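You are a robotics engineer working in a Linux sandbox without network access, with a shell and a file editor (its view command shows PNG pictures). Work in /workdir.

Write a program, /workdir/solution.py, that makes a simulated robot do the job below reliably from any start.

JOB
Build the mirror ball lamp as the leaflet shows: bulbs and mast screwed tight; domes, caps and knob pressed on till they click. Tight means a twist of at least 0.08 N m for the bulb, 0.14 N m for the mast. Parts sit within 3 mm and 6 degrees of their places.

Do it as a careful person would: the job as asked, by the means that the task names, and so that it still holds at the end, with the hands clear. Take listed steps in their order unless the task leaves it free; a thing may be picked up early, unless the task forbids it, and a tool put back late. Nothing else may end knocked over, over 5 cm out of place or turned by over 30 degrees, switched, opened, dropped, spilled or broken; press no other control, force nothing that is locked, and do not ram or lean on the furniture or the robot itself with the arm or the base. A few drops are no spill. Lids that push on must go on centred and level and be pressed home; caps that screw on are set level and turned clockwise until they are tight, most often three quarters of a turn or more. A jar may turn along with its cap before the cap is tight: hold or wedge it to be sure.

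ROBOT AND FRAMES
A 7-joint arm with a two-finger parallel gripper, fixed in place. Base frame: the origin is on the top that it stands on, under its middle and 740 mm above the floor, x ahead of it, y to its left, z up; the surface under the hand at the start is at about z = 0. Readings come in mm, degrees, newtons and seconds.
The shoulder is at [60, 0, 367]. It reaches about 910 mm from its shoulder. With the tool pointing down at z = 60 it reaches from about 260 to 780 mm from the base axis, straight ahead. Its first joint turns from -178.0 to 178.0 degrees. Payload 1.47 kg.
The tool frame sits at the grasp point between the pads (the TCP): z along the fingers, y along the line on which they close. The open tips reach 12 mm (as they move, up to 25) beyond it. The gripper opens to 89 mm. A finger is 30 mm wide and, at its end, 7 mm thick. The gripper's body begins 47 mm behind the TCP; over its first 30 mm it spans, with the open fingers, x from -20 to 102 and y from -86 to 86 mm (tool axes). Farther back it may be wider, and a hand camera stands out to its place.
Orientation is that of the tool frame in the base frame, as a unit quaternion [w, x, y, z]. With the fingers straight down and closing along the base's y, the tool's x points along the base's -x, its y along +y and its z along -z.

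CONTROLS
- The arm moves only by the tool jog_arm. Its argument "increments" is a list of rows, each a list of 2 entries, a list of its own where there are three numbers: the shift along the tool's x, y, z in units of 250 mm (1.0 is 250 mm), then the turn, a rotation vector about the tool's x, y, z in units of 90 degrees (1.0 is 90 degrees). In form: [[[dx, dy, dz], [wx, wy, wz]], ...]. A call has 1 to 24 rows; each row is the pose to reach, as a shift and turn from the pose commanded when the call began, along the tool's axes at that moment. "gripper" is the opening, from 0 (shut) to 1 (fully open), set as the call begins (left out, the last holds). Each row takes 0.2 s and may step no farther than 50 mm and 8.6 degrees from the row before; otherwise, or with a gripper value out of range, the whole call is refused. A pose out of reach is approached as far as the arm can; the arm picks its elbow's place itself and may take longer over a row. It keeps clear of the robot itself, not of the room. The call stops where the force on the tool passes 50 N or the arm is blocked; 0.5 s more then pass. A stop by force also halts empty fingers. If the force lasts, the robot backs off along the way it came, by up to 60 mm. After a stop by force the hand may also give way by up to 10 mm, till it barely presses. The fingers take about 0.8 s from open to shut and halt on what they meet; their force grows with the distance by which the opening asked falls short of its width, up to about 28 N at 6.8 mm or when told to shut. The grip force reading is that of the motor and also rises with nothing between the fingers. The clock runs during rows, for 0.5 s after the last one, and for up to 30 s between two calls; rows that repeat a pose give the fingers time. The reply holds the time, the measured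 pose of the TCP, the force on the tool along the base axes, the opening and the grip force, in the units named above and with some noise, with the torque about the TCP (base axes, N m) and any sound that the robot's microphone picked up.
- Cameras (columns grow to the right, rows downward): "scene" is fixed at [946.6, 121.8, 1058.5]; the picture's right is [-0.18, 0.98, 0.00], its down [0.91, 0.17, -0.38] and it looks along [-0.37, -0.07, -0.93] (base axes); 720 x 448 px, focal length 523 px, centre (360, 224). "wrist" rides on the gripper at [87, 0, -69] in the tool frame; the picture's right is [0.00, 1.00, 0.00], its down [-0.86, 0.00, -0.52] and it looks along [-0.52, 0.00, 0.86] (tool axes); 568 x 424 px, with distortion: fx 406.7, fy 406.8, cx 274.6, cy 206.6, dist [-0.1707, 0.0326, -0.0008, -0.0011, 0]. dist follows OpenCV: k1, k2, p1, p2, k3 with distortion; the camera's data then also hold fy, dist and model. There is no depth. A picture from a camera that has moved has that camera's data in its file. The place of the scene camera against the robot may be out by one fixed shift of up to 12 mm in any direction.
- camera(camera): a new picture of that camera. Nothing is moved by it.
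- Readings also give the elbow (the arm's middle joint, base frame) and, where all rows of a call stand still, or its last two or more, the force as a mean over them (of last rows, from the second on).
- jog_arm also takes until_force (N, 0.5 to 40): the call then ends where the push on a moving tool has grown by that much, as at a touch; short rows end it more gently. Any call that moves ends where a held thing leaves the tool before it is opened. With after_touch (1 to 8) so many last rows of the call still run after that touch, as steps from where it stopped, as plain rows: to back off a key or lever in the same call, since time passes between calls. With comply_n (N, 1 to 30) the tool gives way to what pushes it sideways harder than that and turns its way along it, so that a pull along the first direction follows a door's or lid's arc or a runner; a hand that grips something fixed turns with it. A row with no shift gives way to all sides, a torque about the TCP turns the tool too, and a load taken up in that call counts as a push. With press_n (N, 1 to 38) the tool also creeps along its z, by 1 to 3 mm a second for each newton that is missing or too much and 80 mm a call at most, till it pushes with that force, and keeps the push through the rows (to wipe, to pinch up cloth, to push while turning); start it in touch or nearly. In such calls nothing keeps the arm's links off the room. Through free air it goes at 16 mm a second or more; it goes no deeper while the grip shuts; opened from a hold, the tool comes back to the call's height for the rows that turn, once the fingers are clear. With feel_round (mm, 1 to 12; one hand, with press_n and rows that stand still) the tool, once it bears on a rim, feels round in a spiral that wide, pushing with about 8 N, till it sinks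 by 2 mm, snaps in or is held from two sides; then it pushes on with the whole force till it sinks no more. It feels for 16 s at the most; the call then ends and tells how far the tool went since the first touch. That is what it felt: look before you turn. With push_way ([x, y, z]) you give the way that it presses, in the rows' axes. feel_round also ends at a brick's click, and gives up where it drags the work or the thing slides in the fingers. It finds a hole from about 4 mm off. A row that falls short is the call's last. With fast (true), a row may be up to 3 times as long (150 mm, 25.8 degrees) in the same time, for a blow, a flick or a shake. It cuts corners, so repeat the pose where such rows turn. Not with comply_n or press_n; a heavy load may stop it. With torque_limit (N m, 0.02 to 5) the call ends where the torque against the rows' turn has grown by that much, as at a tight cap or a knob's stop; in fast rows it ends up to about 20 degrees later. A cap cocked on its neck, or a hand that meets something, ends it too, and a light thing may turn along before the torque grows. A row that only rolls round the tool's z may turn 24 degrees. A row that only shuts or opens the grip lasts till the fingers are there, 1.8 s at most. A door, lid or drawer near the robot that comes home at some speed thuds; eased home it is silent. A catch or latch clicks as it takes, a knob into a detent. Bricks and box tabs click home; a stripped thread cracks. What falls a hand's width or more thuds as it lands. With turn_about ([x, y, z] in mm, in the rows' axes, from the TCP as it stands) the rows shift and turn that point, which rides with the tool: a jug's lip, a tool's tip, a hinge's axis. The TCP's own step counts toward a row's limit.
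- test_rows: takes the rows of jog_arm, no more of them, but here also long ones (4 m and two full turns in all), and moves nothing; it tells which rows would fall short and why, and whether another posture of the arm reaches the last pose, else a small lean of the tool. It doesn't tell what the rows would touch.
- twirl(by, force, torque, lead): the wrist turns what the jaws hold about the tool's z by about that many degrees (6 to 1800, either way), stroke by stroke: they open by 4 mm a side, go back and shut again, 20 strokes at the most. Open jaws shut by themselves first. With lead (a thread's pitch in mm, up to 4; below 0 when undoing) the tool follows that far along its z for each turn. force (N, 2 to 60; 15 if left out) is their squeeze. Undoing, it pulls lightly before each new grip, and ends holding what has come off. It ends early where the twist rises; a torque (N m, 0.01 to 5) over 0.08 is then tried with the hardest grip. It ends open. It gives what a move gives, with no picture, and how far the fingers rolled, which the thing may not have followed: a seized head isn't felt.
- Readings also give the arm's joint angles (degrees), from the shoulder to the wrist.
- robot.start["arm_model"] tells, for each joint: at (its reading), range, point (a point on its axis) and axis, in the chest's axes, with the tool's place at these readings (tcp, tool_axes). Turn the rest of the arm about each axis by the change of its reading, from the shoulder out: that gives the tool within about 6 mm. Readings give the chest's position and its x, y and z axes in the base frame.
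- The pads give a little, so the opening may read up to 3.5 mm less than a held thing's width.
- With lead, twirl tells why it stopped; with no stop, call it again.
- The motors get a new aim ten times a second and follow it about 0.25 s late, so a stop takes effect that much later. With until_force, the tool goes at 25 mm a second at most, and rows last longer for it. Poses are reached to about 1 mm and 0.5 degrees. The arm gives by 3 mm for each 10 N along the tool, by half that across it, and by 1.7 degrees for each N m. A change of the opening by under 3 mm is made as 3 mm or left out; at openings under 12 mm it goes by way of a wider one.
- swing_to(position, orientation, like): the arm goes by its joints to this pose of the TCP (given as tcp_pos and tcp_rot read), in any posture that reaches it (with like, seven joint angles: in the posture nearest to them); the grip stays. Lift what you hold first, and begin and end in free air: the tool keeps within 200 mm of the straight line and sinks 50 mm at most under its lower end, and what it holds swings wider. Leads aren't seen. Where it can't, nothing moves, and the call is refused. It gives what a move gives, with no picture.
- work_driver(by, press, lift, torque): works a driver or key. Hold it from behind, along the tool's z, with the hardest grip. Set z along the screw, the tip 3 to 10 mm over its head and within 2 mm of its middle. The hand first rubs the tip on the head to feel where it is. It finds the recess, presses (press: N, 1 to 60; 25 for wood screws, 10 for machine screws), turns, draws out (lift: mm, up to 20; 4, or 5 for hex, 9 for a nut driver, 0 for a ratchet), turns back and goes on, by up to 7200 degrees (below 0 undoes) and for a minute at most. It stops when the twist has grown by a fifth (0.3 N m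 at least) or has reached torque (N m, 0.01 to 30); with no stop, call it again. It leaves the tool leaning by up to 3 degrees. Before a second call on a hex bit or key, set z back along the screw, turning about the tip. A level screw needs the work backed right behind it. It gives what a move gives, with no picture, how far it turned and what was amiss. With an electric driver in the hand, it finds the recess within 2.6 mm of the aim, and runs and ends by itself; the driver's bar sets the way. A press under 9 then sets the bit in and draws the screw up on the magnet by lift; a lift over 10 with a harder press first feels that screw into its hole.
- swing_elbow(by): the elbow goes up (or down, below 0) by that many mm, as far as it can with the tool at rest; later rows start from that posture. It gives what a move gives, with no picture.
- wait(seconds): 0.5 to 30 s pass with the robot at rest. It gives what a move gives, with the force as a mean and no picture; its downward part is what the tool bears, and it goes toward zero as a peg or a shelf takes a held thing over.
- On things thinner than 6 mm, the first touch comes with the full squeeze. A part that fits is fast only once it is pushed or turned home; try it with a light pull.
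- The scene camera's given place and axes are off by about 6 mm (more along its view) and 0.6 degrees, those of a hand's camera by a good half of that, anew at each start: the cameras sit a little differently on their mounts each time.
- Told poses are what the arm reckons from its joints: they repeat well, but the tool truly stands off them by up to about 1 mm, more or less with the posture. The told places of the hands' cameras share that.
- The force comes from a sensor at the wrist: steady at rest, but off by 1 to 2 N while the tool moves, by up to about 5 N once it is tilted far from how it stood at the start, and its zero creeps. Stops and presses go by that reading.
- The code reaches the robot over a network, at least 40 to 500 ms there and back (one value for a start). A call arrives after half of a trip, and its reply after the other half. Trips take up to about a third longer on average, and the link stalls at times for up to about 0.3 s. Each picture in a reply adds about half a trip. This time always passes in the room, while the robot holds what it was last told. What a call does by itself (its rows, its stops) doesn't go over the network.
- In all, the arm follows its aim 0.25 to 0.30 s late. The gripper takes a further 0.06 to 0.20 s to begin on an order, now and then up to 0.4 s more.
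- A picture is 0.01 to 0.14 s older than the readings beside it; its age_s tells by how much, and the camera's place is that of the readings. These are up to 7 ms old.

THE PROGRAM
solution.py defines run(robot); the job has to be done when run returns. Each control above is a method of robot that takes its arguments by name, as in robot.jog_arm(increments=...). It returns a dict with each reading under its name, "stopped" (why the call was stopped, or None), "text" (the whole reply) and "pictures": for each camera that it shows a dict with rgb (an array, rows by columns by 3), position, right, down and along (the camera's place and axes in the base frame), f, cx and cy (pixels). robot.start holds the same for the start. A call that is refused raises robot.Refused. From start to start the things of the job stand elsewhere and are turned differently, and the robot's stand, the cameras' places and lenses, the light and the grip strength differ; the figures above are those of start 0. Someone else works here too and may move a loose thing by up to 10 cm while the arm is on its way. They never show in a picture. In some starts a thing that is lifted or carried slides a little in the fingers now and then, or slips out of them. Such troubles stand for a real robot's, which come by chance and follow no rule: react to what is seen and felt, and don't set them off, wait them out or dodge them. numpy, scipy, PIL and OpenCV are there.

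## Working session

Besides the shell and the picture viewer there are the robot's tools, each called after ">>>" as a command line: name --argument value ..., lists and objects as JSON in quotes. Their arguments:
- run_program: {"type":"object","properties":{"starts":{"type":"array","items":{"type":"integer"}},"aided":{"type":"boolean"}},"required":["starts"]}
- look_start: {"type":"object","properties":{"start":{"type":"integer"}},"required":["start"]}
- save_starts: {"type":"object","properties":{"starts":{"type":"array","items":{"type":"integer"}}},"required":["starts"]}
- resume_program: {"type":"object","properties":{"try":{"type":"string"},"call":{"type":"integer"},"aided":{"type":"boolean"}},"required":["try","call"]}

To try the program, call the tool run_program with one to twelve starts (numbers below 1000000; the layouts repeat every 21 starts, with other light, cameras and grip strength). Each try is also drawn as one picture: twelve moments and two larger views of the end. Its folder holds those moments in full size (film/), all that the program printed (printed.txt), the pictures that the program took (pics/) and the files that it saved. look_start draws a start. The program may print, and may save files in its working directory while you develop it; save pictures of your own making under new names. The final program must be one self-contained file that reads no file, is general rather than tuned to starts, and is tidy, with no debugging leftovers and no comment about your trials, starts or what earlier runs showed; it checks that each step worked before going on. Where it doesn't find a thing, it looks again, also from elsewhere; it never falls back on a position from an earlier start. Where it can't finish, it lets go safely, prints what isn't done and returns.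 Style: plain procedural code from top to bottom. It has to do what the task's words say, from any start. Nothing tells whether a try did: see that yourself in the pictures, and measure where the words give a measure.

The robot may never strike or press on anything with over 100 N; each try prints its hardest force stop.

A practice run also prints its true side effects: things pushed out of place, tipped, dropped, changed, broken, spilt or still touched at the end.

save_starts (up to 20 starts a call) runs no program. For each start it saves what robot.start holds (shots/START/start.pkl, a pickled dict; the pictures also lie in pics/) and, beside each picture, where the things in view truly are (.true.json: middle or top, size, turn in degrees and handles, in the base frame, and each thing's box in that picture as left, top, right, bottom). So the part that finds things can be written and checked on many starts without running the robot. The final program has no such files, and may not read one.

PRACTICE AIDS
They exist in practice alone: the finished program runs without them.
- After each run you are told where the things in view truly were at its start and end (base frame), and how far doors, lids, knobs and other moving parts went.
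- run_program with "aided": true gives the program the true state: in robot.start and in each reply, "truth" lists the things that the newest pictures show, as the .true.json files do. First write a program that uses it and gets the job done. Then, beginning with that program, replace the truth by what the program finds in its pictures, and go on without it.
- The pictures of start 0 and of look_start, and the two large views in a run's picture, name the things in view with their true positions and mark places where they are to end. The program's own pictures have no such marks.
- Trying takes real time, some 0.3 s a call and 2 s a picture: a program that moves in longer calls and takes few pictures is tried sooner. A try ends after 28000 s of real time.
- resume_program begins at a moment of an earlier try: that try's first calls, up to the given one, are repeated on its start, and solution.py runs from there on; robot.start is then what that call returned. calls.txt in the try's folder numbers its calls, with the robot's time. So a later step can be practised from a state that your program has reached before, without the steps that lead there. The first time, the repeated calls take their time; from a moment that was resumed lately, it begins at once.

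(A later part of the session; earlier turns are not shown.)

>>> run_program --starts '[0,3,4,10]'

```text
start 0: the program ran to its end; ended at 33 s after 30 calls; force stops 0; side effects: none; picture: runs/007_start0/film.png
truly, at the start (base frame, mm): lamp base middle [518.0, 152.0, 33.0], turned 48.0 degrees; reflector middle [420.0, -124.0, 8.0], turned 40.0 degrees; reflector middle [485.0, -183.0, 8.0], turned -52.0 degrees; reflector middle [348.0, 199.0, 8.0], turned 41.0 degrees; reflector middle [338.0, -225.0, 8.0], turned -22.0 degrees; fuse middle [679.0, 96.0, 21.0], turned 45.0 degrees; collar middle [701.0, 190.0, 7.0], turned 160.0 degrees; mirror ball middle [683.0, 315.0, 45.0], turned 44.0 degrees; bulb middle [605.0, -78.0, 13.0], turned 2.0 degrees; red dome middle [425.0, 295.0, 25.0], turned 68.0 degrees; bulb middle [292.0, -31.0, 13.0], turned 145.0 degrees; yellow dome middle [548.0, 495.0, 25.0], turned -127.0 degrees; bulb middle [700.0, 18.0, 13.0], turned -50.0 degrees; green dome middle [385.0, -2.0, 25.0], turned -13.0 degrees; bulb middle [559.0, -121.0, 13.0], turned -57.0 degrees; blue dome middle [264.0, -165.0, 25.0], turned 68.0 degrees
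truly, at the end (base frame, mm): lamp base middle [518.0, 152.0, 33.0], turned 48.0 degrees; reflector middle [420.0, -124.0, 8.0], turned 40.0 degrees; reflector middle [485.0, -183.0, 8.0], turned -52.0 degrees; reflector middle [348.0, 199.0, 8.0], turned 41.0 degrees; reflector middle [338.0, -225.0, 8.0], turned -22.0 degrees; fuse middle [679.0, 96.0, 21.0], turned 45.0 degrees; collar middle [701.0, 190.0, 7.0], turned 160.0 degrees; mirror ball middle [683.0, 315.0, 45.0], turned 44.0 degrees; bulb middle [605.0, -78.0, 13.0], turned 2.0 degrees; red dome middle [425.0, 295.0, 25.0], turned 68.0 degrees; bulb middle [292.0, -31.0, 13.0], turned 145.0 degrees; yellow dome middle [548.0, 495.0, 25.0], turned -127.0 degrees; bulb middle [700.0, 18.0, 13.0], turned -50.0 degrees; green dome middle [385.0, -2.0, 25.0], turned -13.0 degrees; bulb middle [559.0, -121.0, 13.0], turned -57.0 degrees; fuse cap middle [850.0, 269.0, 14.0], turned -22.0 degrees
[False] [[-41. -89.  -2. 176.   4.  60. -12.]] [ 250. -148.  336.]
[False] [[ 27. -92.   2. 176.  -3.  63.   8.]] [274.  97. 336.]
[ True] [[ 83. -73.   4. 175.  -6.  49.  19.]] [102. 272. 336.]
[ True] [[ 40.  -4.   8. 141. -41.  -1.  41.]] [372. 435. 320.]
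[ True] [[  9.  -7.  11. 148. -11.  -4.  13.]] [539. 191. 320.]
[ True] [[ -5.  -8.  -5. 149.   5.  -4.  -6.]] [ 562. -105.  320.]
[  14.2]    . [562.0, -104.6, 320.4] F [0.4, -0.6, -0.4] T [0.12, 0.0, 0.1] w 88.9 g 0.0 {}
[  15.2]    . [562.0, -104.6, 320.4] F [0.4, -0.6, -0.2] T [0.12, 0.01, 0.1] w 88.9 g 0.1 {}
[  16.1]    . [562.2, -105.5, 320.4] F [0.3, -0.6, -0.2] T [0.12, 0.0, 0.09] w 88.9 g 0.1 {}
[  17.1]    . [562.2, -105.4, 320.3] F [0.3, -0.5, -0.1] T [0.12, 0.02, 0.09] w 88.9 g 0.1 {}
[  18.1]    . [562.2, -105.4, 320.3] F [0.4, -0.4, -0.1] T [0.1, 0.01, 0.07] w 88.9 g 0.1 {}
[  19.0]    . [562.3, -106.5, 320.4] F [0.4, -0.4, -0.2] T [0.1, 0.02, 0.09] w 88.9 g 0.1 {}
[  20.0]    . [561.9, -106.1, 320.4] F [0.5, -0.5, -0.2] T [0.1, 0.03, 0.08] w 88.9 g 0.0 {}
[  21.0]    . [562.2, -106.9, 320.4] F [0.2, -0.3, 0.0] T [0.09, 0.02, 0.07] w 88.9 g 0.1 {}
[  21.9]    . [562.1, -106.9, 320.3] F [0.5, -0.3, -0.3] T [0.09, 0.03, 0.07] w 88.9 g 0.1 {}
[  22.9]    . [562.0, -106.3, 320.3] F [0.3, -0.2, -0.3] T [0.08, 0.0, 0.05] w 88.9 g 0.2 {}
[  23.8]    . [562.0, -106.2, 320.3] F [0.4, -0.4, -0.2] T [0.1, 0.01, 0.07] w 88.9 g 0.2 {}
[  24.8]    . [562.0, -106.2, 320.3] F [0.4, -0.4, -0.3] T [0.1, 0.01, 0.07] w 88.9 g 0.1 {}
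[  25.7]    . [561.8, -104.4, 320.2] F [0.2, -0.2, 0.0] T [0.11, 0.02, 0.08] w 88.9 g 0.0 {}
[  26.7]    . [561.7, -104.9, 320.3] F [0.2, -0.4, 0.0] T [0.12, 0.01, 0.08] w 88.9 g 0.1 {}
[  27.6]    . [561.7, -104.9, 320.3] F [0.1, -0.3, -0.2] T [0.11, -0.03, 0.08] w 88.9 g 0.0 {}
[  28.6]    . [561.7, -104.8, 320.3] F [0.2, -0.6, -0.1] T [0.13, -0.01, 0.1] w 88.9 g 0.0 {}
[  29.6]    . [561.7, -104.9, 320.3] F [0.2, -0.3, -0.1] T [0.1, 0.0, 0.07] w 88.9 g 0.1 {'mean force': [0.08, -0.48, -0.12]}
[  30.6]    . [561.7, -104.9, 320.3] F [0.1, -0.7, -0.1] T [0.14, -0.01, 0.11] w 88.9 g 0.0 {'mean force': [0.09, -0.46, -0.13]}
[  31.6]    . [561.7, -104.8, 320.3] F [0.0, -0.4, -0.2] T [0.11, -0.04, 0.09] w 88.9 g 0.2 {'mean force': [0.06, -0.47, -0.11]}
[  32.5]    . [561.7, -104.9, 320.3] F [-0.1, -0.5, -0.2] T [0.12, -0.04, 0.09] w 88.9 g 0.1 {'mean force': [0.07, -0.48, -0.16]}

start 3: the program ran to its end; ended at 35 s after 30 calls; force stops 0; side effects: none; picture: runs/007_start3/film.png
truly, at the start (base frame, mm): lamp base middle [318.0, -370.0, 33.0], turned 86.0 degrees; reflector middle [508.0, -654.0, 8.0], turned 147.0 degrees; reflector middle [421.0, -719.0, 8.0], turned 177.0 degrees; reflector middle [394.0, -528.0, 8.0], turned 5.0 degrees; reflector middle [421.0, -650.0, 8.0], turned 162.0 degrees; fuse middle [475.0, -235.0, 21.0], turned 90.0 degrees; collar middle [362.0, 27.0, 7.0], turned -166.0 degrees; mirror ball middle [206.0, -10.0, 45.0], turned 16.0 degrees; bulb middle [505.0, -533.0, 13.0], turned 60.0 degrees; red dome middle [225.0, -562.0, 38.0], turned 97.0 degrees; bulb middle [165.0, -454.0, 13.0], turned -40.0 degrees; yellow dome middle [187.0, -198.0, 25.0], turned -27.0 degrees; bulb middle [497.0, -77.0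, 13.0], turned -3.0 degrees; green dome middle [333.0, -629.0, 25.0], turned 42.0 degrees; bulb middle [332.0, -215.0, 13.0], turned -9.0 degrees; blue dome middle [324.0, -533.0, 38.0], turned 90.0 degrees
truly, at the end (base frame, mm): lamp base middle [318.0, -370.0, 33.0], turned 86.0 degrees; reflector middle [508.0, -654.0, 8.0], turned 147.0 degrees; reflector middle [421.0, -719.0, 8.0], turned 177.0 degrees; reflector middle [394.0, -528.0, 8.0], turned 5.0 degrees; reflector middle [421.0, -650.0, 8.0], turned 162.0 degrees; collar middle [362.0, 27.0, 7.0], turned -166.0 degrees; mirror ball middle [206.0, -10.0, 45.0], turned 16.0 degrees; bulb middle [505.0, -533.0, 13.0], turned 60.0 degrees; red dome middle [225.0, -562.0, 38.0], turned 97.0 degrees; bulb middle [165.0, -454.0, 13.0], turned -40.0 degrees; yellow dome middle [187.0, -198.0, 25.0], turned -27.0 degrees; bulb middle [497.0, -77.0, 13.0], turned -3.0 degrees; green dome middle [333.0, -629.0, 25.0], turned 42.0 degrees; bulb middle [332.0, -215.0, 13.0], turned -9.0 degrees; blue dome middle [324.0, -533.0, 38.0], turned 90.0 degrees; fuse cap middle [539.0, -400.0, 14.0], turned 142.0 degrees
[ True] [[-114.  -61.   -3.  171.    8.   40.  -19.]] [ -59. -285.  336.]
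[False] [[-65. -81.  -3. 176.   5.  54. -17.]] [ 180. -228.  336.]
[False] [[ -2. -94.  -0. 176.   0.  64.  -1.]] [290.  -8. 336.]
[ True] [[-12.  -7. -10. 148.  12.  -3. -13.]] [ 531. -211.  321.]
[ True] [[-45.  -3.  -7. 141.  40.  -1. -40.]] [ 354. -448.  321.]
[ True] [[-93.   2.  10. 135.  42.   1. -43.]] [  83. -566.  321.]
[  16.4]    . [81.7, -565.4, 320.7] F [0.2, -0.2, 0.2] T [0.06, 0.02, -0.01] w 88.8 g 0.1 {}
[  17.4]    . [81.9, -565.4, 320.6] F [0.0, -0.2, 0.3] T [0.05, 0.0, 0.01] w 88.8 g 0.1 {}
[  18.4]    . [81.9, -565.4, 320.6] F [-0.1, -0.3, 0.1] T [0.04, 0.0, 0.01] w 88.8 g 0.0 {}
[  19.4]    . [81.9, -565.4, 320.7] F [0.0, -0.2, 0.2] T [0.04, 0.0, 0.0] w 88.8 g 0.1 {}
[  20.4]    . [81.0, -566.2, 320.6] F [-0.1, -0.1, 0.3] T [0.05, -0.01, 0.01] w 88.8 g 0.0 {}
[  21.4]    . [81.1, -566.2, 320.6] F [0.0, -0.2, 0.2] T [0.04, 0.01, 0.0] w 88.8 g 0.1 {}
[  22.3]    . [81.1, -566.2, 320.6] F [-0.1, -0.1, 0.2] T [0.03, -0.01, 0.01] w 88.8 g 0.1 {}
[  23.3]    . [80.7, -565.3, 320.7] F [-0.1, 0.1, 0.2] T [0.01, 0.0, 0.0] w 88.8 g 0.0 {}
[  24.3]    . [80.7, -565.4, 320.6] F [-0.1, 0.2, 0.3] T [0.01, 0.0, 0.0] w 88.8 g 0.0 {}
[  25.3]    . [80.7, -565.4, 320.7] F [0.0, 0.2, 0.3] T [0.02, -0.01, -0.01] w 88.8 g 0.0 {}
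[  26.3]    . [81.2, -566.2, 320.5] F [0.1, 0.2, 0.1] T [-0.01, 0.0, -0.02] w 88.8 g 0.0 {}
[  27.3]    . [81.2, -566.2, 320.5] F [0.1, 0.2, 0.1] T [0.0, 0.01, -0.02] w 88.8 g 0.0 {}
[  28.3]    . [82.1, -565.4, 320.4] F [0.0, 0.0, 0.1] T [0.01, 0.0, -0.01] w 88.8 g 0.1 {}
[  29.2]    . [82.0, -565.5, 320.4] F [0.2, -0.1, 0.0] T [0.02, 0.01, -0.03] w 88.8 g 0.0 {}
[  30.2]    . [82.0, -565.5, 320.4] F [0.2, -0.2, 0.2] T [0.03, 0.02, -0.02] w 88.8 g 0.1 {}
[  31.2]    . [82.0, -565.5, 320.4] F [0.2, -0.1, 0.2] T [0.02, 0.01, -0.02] w 88.8 g 0.0 {}
[  32.2]    . [82.0, -565.5, 320.4] F [0.2, 0.0, 0.2] T [0.03, 0.01, -0.02] w 88.8 g 0.0 {'mean force': [0.12, -0.05, 0.09]}
[  33.2]    . [82.0, -565.5, 320.4] F [0.2, -0.1, 0.0] T [0.01, 0.01, -0.02] w 88.8 g 0.1 {'mean force': [0.13, -0.02, 0.08]}
[  34.2]    . [82.0, -565.5, 320.4] F [0.2, -0.1, 0.0] T [0.03, 0.02, -0.02] w 88.8 g 0.1 {'mean force': [0.15, -0.03, 0.1]}
[  35.1]    . [82.0, -565.5, 320.4] F [0.1, -0.1, 0.1] T [0.02, 0.0, -0.02] w 88.8 g 0.0 {'mean force': [0.16, -0.05, 0.1]}

start 4: the program ran to its end; ended at 31 s after 28 calls; force stops 0; side effects: none; picture: runs/007_start4/film.png
truly, at the start (base frame, mm): lamp base middle [456.0, 80.0, 33.0], turned 150.0 degrees; reflector middle [409.0, -203.0, 8.0], turned 40.0 degrees; reflector middle [337.0, -268.0, 8.0], turned 39.0 degrees; reflector middle [392.0, -300.0, 8.0], turned -29.0 degrees; reflector middle [236.0, -355.0, 8.0], turned -155.0 degrees; fuse middle [665.0, -7.0, 21.0], turned 45.0 degrees; collar middle [752.0, 60.0, 7.0], turned 141.0 degrees; mirror ball middle [620.0, 191.0, 45.0], turned -130.0 degrees; bulb middle [265.0, -133.0, 13.0], turned 41.0 degrees; bulb middle [723.0, -27.0, 13.0], turned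 -52.0 degrees; yellow dome middle [739.0, 304.0, 25.0], turned -104.0 degrees; bulb middle [669.0, 113.0, 13.0], turned 35.0 degrees; green dome middle [210.0, -64.0, 38.0], turned 43.0 degrees; bulb middle [590.0, -189.0, 11.0], turned -45.0 degrees; blue dome middle [356.0, -71.0, 38.0], turned 21.0 degrees; fuse cap middle [868.0, 198.0, 14.0], turned -116.0 degrees
truly, at the end (base frame, mm): lamp base middle [456.0, 80.0, 33.0], turned 150.0 degrees; reflector middle [409.0, -203.0, 8.0], turned 40.0 degrees; reflector middle [337.0, -268.0, 8.0], turned 39.0 degrees; reflector middle [392.0, -300.0, 8.0], turned -29.0 degrees; reflector middle [236.0, -355.0, 8.0], turned -155.0 degrees; fuse middle [665.0, -7.0, 21.0], turned 45.0 degrees; collar middle [752.0, 60.0, 7.0], turned 141.0 degrees; mirror ball middle [620.0, 191.0, 45.0], turned -130.0 degrees; bulb middle [265.0, -133.0, 13.0], turned 41.0 degrees; red dome middle [260.0, 22.0, 25.0], turned -146.0 degrees; bulb middle [723.0, -27.0, 13.0], turned -52.0 degrees; yellow dome middle [739.0, 304.0, 25.0], turned -104.0 degrees; bulb middle [669.0, 113.0, 13.0], turned 35.0 degrees; green dome middle [210.0, -64.0, 38.0], turned 43.0 degrees; bulb middle [590.0, -189.0, 11.0], turned -45.0 degrees; blue dome middle [356.0, -71.0, 38.0], turned 21.0 degrees
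[False] [[-62. -81.  -3. 176.   5.  55. -17.]] [ 192. -220.  336.]
[False] [[  1. -94.  -0. 176.   0.  64.   0.]] [292.   5. 336.]
[False] [[ 64. -81.   3. 176.  -5.  54.  17.]] [184. 227. 336.]
[ True] [[ 18.  -6.  14. 146. -20.  -3.  21.]] [491. 296. 321.]
[ True] [[  2.  -8.  -0. 149.   0.  -4.  -0.]] [573.  11. 321.]
[ True] [[-15.  -7. -14. 146.  20.  -3. -21.]] [ 502. -277.  321.]
[  11.5]    . [501.8, -276.9, 321.2] F [-0.8, -0.6, -0.3] T [0.05, -0.11, 0.13] w 88.7 g 0.0 {}
[  12.5]    . [501.8, -276.9, 321.1] F [-0.6, -0.7, -0.2] T [0.06, -0.08, 0.12] w 88.7 g 0.1 {}
[  13.6]    . [500.8, -277.6, 321.1] F [-0.7, -0.4, -0.3] T [0.05, -0.11, 0.1] w 88.7 g 0.1 {}
[  14.6]    . [500.8, -277.7, 321.1] F [-0.5, -0.4, -0.4] T [0.05, -0.1, 0.09] w 88.7 g 0.1 {}
[  15.6]    . [500.8, -277.7, 321.1] F [-0.5, -0.5, -0.4] T [0.05, -0.1, 0.1] w 88.7 g 0.0 {}
[  16.6]    . [500.1, -278.4, 321.2] F [-0.6, -0.5, -0.3] T [0.06, -0.08, 0.1] w 88.7 g 0.0 {}
[  17.6]    . [500.1, -278.5, 321.2] F [-0.7, -0.7, -0.1] T [0.08, -0.08, 0.12] w 88.7 g 0.0 {}
[  18.6]    . [501.0, -279.2, 321.1] F [-0.6, -0.6, -0.2] T [0.06, -0.08, 0.11] w 88.7 g 0.0 {}
[  19.6]    . [500.9, -279.2, 321.0] F [-0.7, -0.6, -0.1] T [0.06, -0.08, 0.11] w 88.7 g 0.1 {}
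[  20.7]    . [500.9, -279.2, 321.0] F [-0.5, -0.5, -0.1] T [0.06, -0.07, 0.1] w 88.7 g 0.0 {}
[  21.7]    . [501.0, -278.0, 321.0] F [-0.5, -0.4, -0.2] T [0.04, -0.06, 0.08] w 88.7 g 0.0 {}
[  22.7]    . [501.1, -277.8, 321.1] F [-0.6, -0.5, -0.3] T [0.03, -0.08, 0.1] w 88.7 g 0.1 {}
[  23.7]    . [501.1, -277.8, 321.0] F [-0.6, -0.5, -0.3] T [0.04, -0.09, 0.1] w 88.7 g 0.1 {}
[  24.7]    . [501.1, -277.8, 321.0] F [-0.6, -0.5, -0.1] T [0.05, -0.06, 0.1] w 88.7 g 0.0 {}
[  25.7]    . [501.5, -277.1, 321.0] F [-0.7, -0.4, -0.3] T [0.04, -0.09, 0.09] w 88.7 g 0.0 {}
[  26.8]    . [501.5, -277.0, 321.0] F [-0.6, -0.4, -0.3] T [0.05, -0.08, 0.09] w 88.7 g 0.0 {}
[  27.8]    . [501.5, -277.0, 321.0] F [-0.5, -0.5, -0.1] T [0.06, -0.06, 0.09] w 88.7 g 0.1 {'mean force': [-0.61, -0.49, -0.17]}
[  28.8]    . [501.5, -277.0, 321.0] F [-0.4, -0.5, -0.3] T [0.04, -0.06, 0.08] w 88.7 g 0.2 {'mean force': [-0.61, -0.47, -0.19]}
[  29.8]    . [501.5, -277.0, 321.0] F [-0.6, -0.4, -0.3] T [0.04, -0.08, 0.09] w 88.7 g 0.1 {'mean force': [-0.62, -0.49, -0.18]}
[  30.8]    . [501.5, -277.0, 321.0] F [-0.6, -0.5, -0.2] T [0.05, -0.08, 0.1] w 88.7 g 0.1 {'mean force': [-0.58, -0.47, -0.21]}

start 10: the program ran to its end; ended at 29 s after 30 calls; force stops 0; side effects: none; picture: runs/007_start10/film.png
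truly, at the start (base frame, mm): lamp base middle [318.0, -389.0, 33.0], turned -45.0 degrees; reflector middle [40.0, -400.0, 8.0], turned 82.0 degrees; reflector middle [110.0, -211.0, 8.0], turned 3.0 degrees; reflector middle [62.0, -281.0, 8.0], turned 120.0 degrees; reflector middle [-2.0, -327.0, 8.0], turned -101.0 degrees; collar middle [186.0, -598.0, 7.0], turned 44.0 degrees; mirror ball middle [519.0, -438.0, 45.0], turned 151.0 degrees; bulb middle [286.0, -548.0, 13.0], turned 44.0 degrees; red dome middle [283.0, -196.0, 25.0], turned 113.0 degrees; bulb middle [73.0, -470.0, 13.0], turned -150.0 degrees; yellow dome middle [489.0, -556.0, 25.0], turned -141.0 degrees; bulb middle [146.0, -342.0, 13.0], turned -148.0 degrees; green dome middle [-83.0, -262.0, 25.0], turned 93.0 degrees; bulb middle [383.0, -579.0, 13.0], turned 79.0 degrees; blue dome middle [181.0, -126.0, 25.0], turned 93.0 degrees; fuse cap middle [451.0, -731.0, 14.0], turned 30.0 degrees
truly, at the end (base frame, mm): lamp base middle [318.0, -389.0, 33.0], turned -45.0 degrees; reflector middle [-2.0, -327.0, 8.0], turned -101.0 degrees; fuse middle [276.0, -594.0, 21.0], turned -45.0 degrees; collar middle [186.0, -598.0, 7.0], turned 44.0 degrees; mirror ball middle [519.0, -438.0, 45.0], turned 151.0 degrees; bulb middle [286.0, -548.0, 13.0], turned 44.0 degrees; red dome middle [283.0, -196.0, 25.0], turned 113.0 degrees; bulb middle [73.0, -470.0, 13.0], turned -150.0 degrees; yellow dome middle [489.0, -556.0, 25.0], turned -141.0 degrees; green dome middle [-83.0, -262.0, 25.0], turned 93.0 degrees; bulb middle [383.0, -579.0, 13.0], turned 79.0 degrees; blue dome middle [181.0, -126.0, 25.0], turned 93.0 degrees; fuse cap middle [451.0, -731.0, 14.0], turned 30.0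 degrees; speed knob middle [444.0, -636.0, 10.0], turned 133.0 degrees; mast middle [678.0, -530.0, 10.0], turned -79.0 degrees; tip cap middle [494.0, -355.0, 9.0], turned -9.0 degrees
[ True] [[-112.  -61.   -3.  171.    8.   40.  -19.]] [ -48. -288.  336.]
[False] [[-63. -81.  -3. 176.   5.  55. -17.]] [ 189. -222.  336.]
[False] [[  1. -94.  -0. 176.   0.  64.  -0.]] [292.   2. 336.]
[ True] [[ -9.  -7. -10. 148.  12.  -3. -13.]] [ 540. -191.  321.]
[ True] [[-42.  -4.  -7. 141.  40.  -1. -40.]] [ 372. -435.  321.]
[ True] [[-90.   2.  10. 135.  43.   1. -44.]] [ 105. -563.  321.]
[  13.9]    . [103.8, -562.8, 320.5] F [-0.1, -0.3, -1.2] T [-0.09, -0.04, 0.01] w 88.8 g 0.0 {}
[  14.7]    . [103.9, -562.9, 320.9] F [0.0, -0.2, -1.2] T [-0.1, -0.03, 0.0] w 88.8 g 0.0 {}
[  15.4]    . [103.9, -562.9, 320.8] F [0.1, -0.2, -1.1] T [-0.1, -0.02, -0.01] w 88.8 g 0.1 {}
[  16.2]    . [103.9, -562.9, 320.8] F [0.2, 0.0, -1.1] T [-0.12, -0.01, -0.02] w 88.8 g 0.1 {}
[  17.0]    . [102.5, -563.2, 320.8] F [0.1, -0.1, -1.0] T [-0.1, -0.02, -0.01] w 88.8 g 0.0 {}
[  17.8]    . [102.6, -563.2, 320.7] F [0.1, -0.1, -0.9] T [-0.09, -0.01, -0.01] w 88.8 g 0.1 {}
[  18.5]    . [102.6, -563.2, 320.8] F [0.3, -0.3, -1.0] T [-0.08, 0.0, -0.02] w 88.8 g 0.1 {}
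[  19.3]    . [102.6, -563.2, 320.8] F [0.2, -0.3, -1.1] T [-0.08, 0.0, -0.02] w 88.8 g 0.1 {}
[  20.1]    . [102.6, -563.2, 320.8] F [0.2, -0.1, -1.1] T [-0.12, -0.01, -0.02] w 88.8 g 0.1 {}
[  20.8]    . [102.6, -563.2, 320.8] F [0.2, 0.0, -1.1] T [-0.12, 0.0, -0.03] w 88.8 g 0.1 {}
[  21.6]    . [102.6, -563.2, 320.8] F [0.3, -0.3, -1.1] T [-0.07, 0.01, -0.03] w 88.8 g 0.0 {}
[  22.4]    . [103.9, -562.8, 320.7] F [0.0, 0.0, -1.0] T [-0.11, -0.03, 0.0] w 88.8 g 0.1 {}
[  23.1]    . [103.1, -563.0, 320.9] F [0.3, -0.2, -1.1] T [-0.1, 0.01, -0.02] w 88.8 g 0.1 {}
[  23.9]    . [104.4, -562.5, 320.5] F [-0.1, 0.1, -1.1] T [-0.14, -0.04, 0.01] w 88.8 g 0.0 {}
[  24.7]    . [104.4, -562.6, 320.5] F [0.1, 0.0, -1.0] T [-0.11, -0.01, -0.01] w 88.8 g 0.1 {}
[  25.4]    . [104.4, -562.6, 320.5] F [0.1, -0.2, -1.0] T [-0.1, -0.02, -0.01] w 88.8 g 0.0 {}
[  26.2]    . [104.4, -562.6, 320.5] F [-0.1, -0.4, -1.1] T [-0.08, -0.05, 0.03] w 88.8 g 0.1 {'mean force': [0.05, -0.16, -1.07]}
[  27.0]    . [104.4, -562.6, 320.5] F [-0.1, -0.1, -1.2] T [-0.12, -0.04, 0.01] w 88.8 g 0.1 {'mean force': [0.06, -0.2, -1.06]}
[  27.8]    . [104.4, -562.6, 320.5] F [0.1, -0.4, -1.1] T [-0.08, -0.02, 0.0] w 88.8 g 0.1 {'mean force': [0.1, -0.18, -1.12]}
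[  28.5]    . [104.4, -562.6, 320.5] F [-0.1, -0.1, -1.0] T [-0.11, -0.04, 0.01] w 88.8 g 0.0 {'mean force': [0.11, -0.16, -1.1]}
```

```bash
cd /workdir && ls -la . src runs tmp | head -120
```

```text
.:
total 100
drwxr-xr-x  8 agent agent  4096 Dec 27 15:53 .
drwxr-xr-x 22 root  root   4096 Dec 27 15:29 ..
-rw-r--r--  1 agent agent  1775 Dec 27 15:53 exp.py
-rw-r--r--  1 agent agent  1526 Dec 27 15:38 lib0.py
-rw-r--r--  1 agent agent  2961 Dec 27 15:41 meas.py
-rw-r--r--  1 agent agent  3341 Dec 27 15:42 meas2.py
-rw-r--r--  1 agent agent   575 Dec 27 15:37 mont.py
drwxr-xr-x  2 agent agent  4096 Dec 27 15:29 pics
drwxr-xr-x 10 agent agent  4096 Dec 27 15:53 runs
drwxr-xr-x 42 agent agent  4096 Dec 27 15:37 shots
-rw-r--r--  1 agent agent 33944 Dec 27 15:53 solution.py
drwxr-xr-x  2 agent agent  4096 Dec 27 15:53 src
drwxr-xr-x  3 agent agent  4096 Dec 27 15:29 start0
-rw-r--r--  1 agent agent  1493 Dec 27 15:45 t_arm.py
-rw-r--r--  1 agent agent  1299 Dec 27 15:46 t_hand.py
drwxr-xr-x  2 agent agent  4096 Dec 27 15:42 tmp

runs:
total 40
drwxr-xr-x 10 agent agent 4096 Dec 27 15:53 .
drwxr-xr-x  8 agent agent 4096 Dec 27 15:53 ..
drwxr-xr-x  3 agent agent 4096 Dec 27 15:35 002_start1
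drwxr-xr-x  4 agent agent 4096 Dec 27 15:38 004_start0
drwxr-xr-x  4 agent agent 4096 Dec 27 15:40 005_start0
drwxr-xr-x  4 agent agent 4096 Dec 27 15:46 006_start13
drwxr-xr-x  4 agent agent 4096 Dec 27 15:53 007_start0
drwxr-xr-x  4 agent agent 4096 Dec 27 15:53 007_start10
drwxr-xr-x  4 agent agent 4096 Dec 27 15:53 007_start3
drwxr-xr-x  4 agent agent 4096 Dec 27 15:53 007_start4

src:
total 48
drwxr-xr-x 2 agent agent  4096 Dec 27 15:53 .
drwxr-xr-x 8 agent agent  4096 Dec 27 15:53 ..
-rw-r--r-- 1 agent agent  2265 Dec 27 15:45 a_head.py
-rw-r--r-- 1 agent agent  3849 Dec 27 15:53 b_parts.py
-rw-r--r-- 1 agent agent  6810 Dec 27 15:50 c_arm.py
-rw-r--r-- 1 agent agent 16352 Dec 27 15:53 d_pictures.py
-rw-r--r-- 1 agent agent  2041 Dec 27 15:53 f_motion.py
-rw-r--r-- 1 agent agent   852 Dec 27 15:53 z_dbg.py

tmp:
total 28364
drwxr-xr-x 2 agent agent    4096 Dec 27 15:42 .
drwxr-xr-x 8 agent agent    4096 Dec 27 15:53 ..
-rw-r--r-- 1 agent agent 3031946 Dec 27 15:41 a0.png
-rw-r--r-- 1 agent agent 3443207 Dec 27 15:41 a1.png
-rw-r--r-- 1 agent agent 3072845 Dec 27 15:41 a2.png
-rw-r--r-- 1 agent agent     184 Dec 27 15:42 cal0.npy
-rw-r--r-- 1 agent agent 1164633 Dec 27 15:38 l0.png
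-rw-r--r-- 1 agent agent 2526279 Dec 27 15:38 l1.png
-rw-r--r-- 1 agent agent 2688695 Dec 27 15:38 l2.png
-rw-r--r-- 1 agent agent 2523450 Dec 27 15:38 l3.png
-rw-r--r-- 1 agent agent 2641948 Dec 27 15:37 m0.png
-rw-r--r-- 1 agent agent 2876500 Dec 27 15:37 m1.png
-rw-r--r-- 1 agent agent 2762217 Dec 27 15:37 m2.png
-rw-r--r-- 1 agent agent  350024 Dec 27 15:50 o.png
-rw-r--r-- 1 agent agent  640824 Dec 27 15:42 o2.png
-rw-r--r-- 1 agent agent 1277190 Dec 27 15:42 o3.png
```

```bash
cd /workdir && cat src/a_head.py src/b_parts.py src/c_arm.py
```

```text
"""Builds the mirror ball lamp in the order of its leaflet.

Every part is a body of revolution. It is found by matching its outline in the pictures, stood upright where it lies,
taken from above, measured again between the fingers, and set on the lamp by sight and by feel.
Lengths are in mm, angles in degrees, forces in newtons. A pose is a 4 x 4 matrix.
"""
import cv2
import numpy as np
from scipy.spatial.transform import Rotation

UP = np.array([0.0, 0.0, 1.0])

# What the program knows about the robot and the room at the moment.
state = {}


class Trouble(Exception):
    """A step did not go as planned; the caller looks again and retries."""


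# ---------------------------------------------------------------- geometry

def unit(v):
    v = np.asarray(v, float)
    return v / np.maximum(np.linalg.norm(v, axis=-1, keepdims=True), 1e-12)


def turn(axis, degrees):
    return Rotation.from_rotvec(unit(axis) * np.radians(degrees)).as_matrix()


def heading(degrees):
    return np.array([np.cos(np.radians(degrees)), np.sin(np.radians(degrees)), 0.0])


def pose(position, axes=np.eye(3)):
    result = np.eye(4)
    result[:3, :3], result[:3, 3] = axes, position
    return result


def axes_from(z, x=None):
    """Axes with this z, and an x as near to the given one as can be."""
    z = unit(z)
    if x is None:
        x = UP if abs(z[2]) < 0.7 else heading(0)
    x = unit(x - z * (x @ z))
    return np.column_stack([x, np.cross(z, x), z])


def inverse(frame):
    return pose(-frame[:3, :3].T @ frame[:3, 3], frame[:3, :3].T)


def apply(frame, points):
    return np.asarray(points, float) @ frame[:3, :3].T + frame[:3, 3]


def shifted(frame, shift):
    result = np.array(frame)
    result[..., :3, 3] += shift
    return result


def angle_between(a, b):
    return np.degrees(np.arccos(np.clip(np.sum(unit(a) * unit(b), axis=-1), -1, 1)))


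def turn_vector(axes):
    return np.degrees(Rotation.from_matrix(axes).as_rotvec())


def turn_matrix(vector):
    return Rotation.from_rotvec(np.radians(vector)).as_matrix()


def swing_onto(a, b):
    """The shortest turn that takes direction a to direction b."""
    axis = np.cross(unit(a), unit(b))
    return turn(axis, angle_between(a, b)) if np.linalg.norm(axis) > 1e-9 else np.eye(3)


# ---------------------------------------------------------------- the kit

# Each part's frame has its origin in the middle of its foot and z along its axis, pointing up in the finished lamp.
# outline: (radius, height) from foot to top; grip: the heights between which the fingers may take it;
# mouth: radius of the opening in its foot; bore: (radius, height) of a hole that shows from above.
DOME = dict(outline=[(25.5, 0), (25.5, 61), (24.3, 68), (18.5, 73), (8, 75)], grip=(20, 60), count=1, mouth=23.5)
PARTS = {
    "fuse": dict(outline=[(3.1, 0), (3.1, 32)], grip=(0, 32), count=1, colour="grey"),
    "knob": dict(outline=[(10.5, 0), (10.5, 16.5), (9.5, 18)], grip=(0, 17), count=1, colour="grey", mouth=3.6),
    "fuse cap": dict(outline=[(12, 0), (12, 26.5)], grip=(0, 26), count=1, colour="orange", mouth=8.6),
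    "reflector": dict(outline=[(19.4, 0), (19.4, 15)], grip=(0, 15), count=4, colour="grey", mouth=11.4,
                      bore=(11.4, 2)),
    "bulb": dict(outline=[(4, 0), (6.6, 2.5), (6.6, 17), (13, 30), (13, 48), (9, 56), (3, 58)], grip=(30, 48),
                 count=4, colour="grey"),
    "mast": dict(outline=[(15, 0), (15, 22), (7, 22), (7, 47), (3, 47), (3, 163)], grip=(47, 163), count=1,
                 colour="grey"),
    "blue dome": dict(DOME, colour="blue"),
    "green dome": dict(DOME, colour="green"),
    "yellow dome": dict(DOME, colour="yellow"),
    "red dome": dict(DOME, colour="red"),
    "collar": dict(outline=[(16, 0), (16, 13)], grip=(0, 13), count=1, colour="yellow", mouth=3.5, bore=(3.5, 12)),
    "ball": dict(outline=[(12, 0), (20, 4), (31.5, 15), (37.5, 28), (38.5, 38), (37.5, 47), (31.5, 60), (20, 71),
                          (10, 75), (10, 90)], grip=(76, 90), count=1, colour="grey", mouth=3.5, bore=(3.5, 90)),
    "top cap": dict(outline=[(8, 0), (8, 16), (7, 17.5)], grip=(0, 17), count=1, colour="purple", mouth=3.6),
}

# Places on the lamp's base, in its own frame.
SOCKETS = {"blue": (-70, 55), "green": (70, 55), "yellow": (70, -55), "red": (-70, -55)}
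HOLDER, SHAFT, STUD = (0, 68), (0, -68), (0, 0)
PLATE_TOP, SOCKET_TOP = 40.3, 64.5

# The wooden rack, in a frame under the fuse's hole.
RACK_HOLES = [(-58.0 * i, 0) for i in (1, 2, 3, 4)]
RACK_MIDDLE, RACK_HALF, RACK_TOP = -116.0, (141.0, 24.5), 18.0

# The leaflet leans back from its lower edge.
LEAFLET_HALF_WIDTH, LEAFLET_BACK, LEAFLET_TOP = 211.0, 149.0, 259.0


def length_of(kind):
    return PARTS[kind]["outline"][-1][1]


def radius_of(kind, height=None):
    """The part's radius at these heights (0 beyond its ends), or its largest."""
    radii, heights = np.array(PARTS[kind]["outline"], float).T
    return radii.max() if height is None else np.interp(height, heights + 1e-3 * np.arange(len(radii)), radii, 0, 0)


def middle_of(kind, frame):
    return apply(frame, [0, 0, length_of(kind) / 2])


def resting_pose(kind, spot, rise, yaw):
    """The part on the table with its middle over spot, its axis pointing to yaw and rising by that angle."""
    up, along = np.sin(np.radians(rise)), np.cos(np.radians(rise))
    axis = heading(yaw) * along + UP * up
    outline = np.array(PARTS[kind]["outline"][2 if kind == "bulb" and 0 < rise < 45 else 0:], float)
    foot = np.array([spot[0], spot[1], 0.0]) - axis * [1, 1, 0] * length_of(kind) / 2
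    return pose(foot + UP * (outline[:, 0] * along - outline[:, 1] * up).max(), axes_from(axis))


def resting_rises(kind, fallen):
    """The slopes of the axis at which a part is laid out, or may come to rest after a fall."""
    if kind == "bulb":
        return [-2, 22]
    if kind == "mast":
        return [-4.8, 90] if fallen else [-4.8]
    if kind == "fuse":
        return [0]
    if not fallen:
        return [90, 0] if "dome" in kind else [90]
    return [90, 0] if kind == "collar" else [90, 0, -25] if kind == "ball" else [90, 0, -90]


# ---------------------------------------------------------------- the arm's kinematics and shape

# Capsules round the links: link, two ends and radius, in the chest's axes with all joints at zero.
LINK_CAPSULES = [(3, (60, 0, 60), (60, 0, 240), 62), (4, (112, -75, 293), (50, -40, 400), 55),
                 (4, (35, 0, 400), (35, 0, 470), 50), (5, (35, 0, 470), (35, -70, 560), 38),
                 (5, (35, -70, 560), (35, -72, 635), 38), (6, (35, -50, 635), (35, 18, 635), 44),
                 (6, (-41, 0, 625), (-41, 0, 715), 42), (6, (35, 12, 635), (-41, 8, 630), 44)]


def learn_arm(model, chest):
    """Joint axes and the tool's pose with all joints at zero, from the robot's own description."""
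    points, axes = np.array(model["point"], float), unit(model["axis"])
    tool = pose(model["tcp"], Rotation.from_matrix(np.array(model["tool_axes"]).T).as_matrix())
    for i in range(6, -1, -1):
        back = turn(axes[i], -model["at"][i])
        undo = pose(points[i] - back @ points[i], back)
        points[i + 1:], axes[i + 1:], tool = apply(undo, points[i + 1:]), axes[i + 1:] @ back.T, undo @ tool
    balls = [(link, *(np.add(a, t * np.subtract(b, a)) + chest), radius) for link, a, b, radius in LINK_CAPSULES
             for t in np.linspace(0, 1, int(np.linalg.norm(np.subtract(b, a)) / 45) + 2)]
    state.update(joint_points=points + chest, joint_axes=axes, tool_at_zero=shifted(tool, chest),
                 joint_range=np.array(model["range"], float), link_balls=np.array(balls))


def link_frames(joints):
    """For rows of joint angles: how each of the seven links has moved from where it is at zero."""
    q = np.radians(joints)
    frames = np.zeros((len(q), 7, 4, 4))
    so_far = np.eye(4)
    for i in range(7):
        cross = np.cross(np.eye(3), state["joint_axes"][i])
        axes = np.eye(3) + np.sin(q[:, i, None, None]) * cross + (1 - np.cos(q[:, i, None, None])) * (cross @ cross)
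        step = np.tile(np.eye(4), (len(q), 1, 1))
        step[:, :3, :3], step[:, :3, 3] = axes, state["joint_points"][i] - axes @ state["joint_points"][i]
        frames[:, i] = so_far = so_far @ step
    return frames


def tool_poses(joints):
    return link_frames(joints)[:, 6] @ state["tool_at_zero"]


def solve_joints(targets, seeds, rounds=30, settle=0.25):
    """Damped least squares from the seeds. Spare freedom keeps the elbow up and the joints off their limits."""
    q = np.array(seeds, float)
    low, high = state["joint_range"].T + np.array([[5], [-5]])
    for i in range(rounds + 1):
        frames = link_frames(q)
        tools = frames[:, 6] @ state["tool_at_zero"]
        error = np.hstack([(targets[:, :3, 3] - tools[:, :3, 3]) / 300,
                           Rotation.from_matrix(targets[:, :3, :3] @ tools[:, :3, :3].transpose(0, 2, 1)).as_rotvec()])
        if i == rounds:
            break
        axes = np.einsum("njab,jb->nja", frames[:, :, :3, :3], state["joint_axes"])
        points = np.einsum("njab,jb->nja", frames[:, :, :3, :3], state["joint_points"]) + frames[:, :, :3, 3]
        jacobian = np.concatenate([np.cross(axes, tools[:, None, :3, 3] - points) / 300, axes], axis=2)
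        wish = np.radians(np.clip(q, low + 20, high - 20) - q - q * [0, 0, 0.5, 0, 0.25, 0, 0])
        wish *= settle * (i < rounds - 6)
        rest = error - np.einsum("nja,nj->na", jacobian, wish)
        square = jacobian.transpose(0, 2, 1) @ jacobian + (0.01 if i < rounds - 8 else 0.0005) * np.eye(6)
        step = np.degrees(wish + (jacobian @ np.linalg.solve(square, rest[..., None]))[..., 0])
        q += step * np.minimum(1, 25 / (np.abs(step).max(axis=1, keepdims=True) + 1e-9))
        q[:, :6] = np.clip(q[:, :6], low[:6], high[:6])
    if settle:
        q[:, 6] = (q[:, 6] + 180) % 360 - 180
    reached = (np.abs(error).max(axis=1) < 0.002) & (q[:, 6] >= low[6]) & (q[:, 6] <= high[6])
    return q, reached


def postures(targets):
    """For each tool pose the joint angles with the elbow up, and whether they reach it."""
    wrists = targets[:, :3, 3] - 247 * targets[:, :3, 2] - state["joint_points"][0]
    bearing, reach = np.arctan2(wrists[:, 1], wrists[:, 0]), np.hypot(wrists[:, 0], wrists[:, 1])
    seeds = np.zeros((len(targets), 7))
    seeds[:, 0], seeds[:, 1] = np.degrees(bearing), np.interp(reach, [150, 650], [-5, 60])
    seeds[:, 3] = np.interp(reach, [150, 650], [160, 60])
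    outward = targets[:, 0, 2] * np.cos(bearing) + targets[:, 1, 2] * np.sin(bearing)
    seeds[:, 5] = np.degrees(np.arctan2(outward, targets[:, 2, 2])) % 360 - seeds[:, 1] - seeds[:, 3]
    local = tool_poses(seeds)[:, :3, :3].transpose(0, 2, 1) @ targets[:, :3, :3]
    seeds[:, 6] = np.degrees(np.arctan2(local[:, 1, 0] - local[:, 0, 1], local[:, 0, 0] + local[:, 1, 1]))
    return solve_joints(targets, seeds)


def posture_cost(joints):
    """Small for postures that are far from the joints' limits and from a stretched or twisted arm."""
    low, high = state["joint_range"].T
    near_limit = np.clip(30 - np.minimum(joints - low, high - joints), 0, None) / 25
    return ((near_limit ** 2).sum(axis=1) + (np.clip(50 - joints[:, 3], 0, None) / 20) ** 2
            + (joints[:, 2] / 70) ** 2 + (joints[:, 4] / 110) ** 2)


def tip_depth(width):
    """How far the finger tips reach beyond the TCP at this opening."""
    return np.sqrt(55 ** 2 - (width / 2 - 9) ** 2) - 29.9


def hand_balls(width):
    """Balls (x, y, z, radius) that fill the gripper at this opening, in the tool frame."""
    tip, half = tip_depth(width), width / 2
    finger = [(x, half + 3.7, tip - 3.7, 3.9) for x in (-11.5, -6, 0, 6, 11.5)]
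    finger += [(x, half + 4.2, tip - 11, 4.6) for x in (-11, -4, 4, 11)]
    finger += [(x, half + 6.5, tip - depth, 7) for x in (-9, 0, 9) for depth in (21, 32)]
    finger += [(x, half + 9, tip - 47, 11) for x in (-5, 5)]
    finger += [(0, half + 22, tip - 60, 11), (0, half + 31, tip - 78, 12), (0, half / 2 + 38, -82, 12)]
    body = [(0, y, -68, 23) for y in (9, 30)] + [(x, y, -95, 25) for x in (-5, 5) for y in (10, 28)]
    body += [(0, 13, -127, 37), (0, 44, -166, 13)] + [(-44, 7, z, 14) for z in (-92, -112)]
    one_side = np.array(finger + body, float)
    camera = [(92, 0, -79, 20), (68, 0, -100, 11), (50, 0, -113, 11)]
    return np.vstack([one_side, one_side * [1, -1, 1, 1], camera])


def place_balls(frames, balls):
    """Balls given in a frame, for many poses of that frame."""
    centres = np.einsum("nab,kb->nka", frames[:, :3, :3], balls[:, :3]) + frames[:, None, :3, 3]
    return np.concatenate([centres, np.broadcast_to(balls[:, 3:], (len(frames), len(balls), 1))], axis=2)


def arm_balls(joints):
    frames, balls = link_frames(joints), state["link_balls"]
    return np.concatenate([place_balls(frames[:, link - 1], balls[balls[:, 0] == link, 1:]) for link in (3, 4, 5, 6)], 1)
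```

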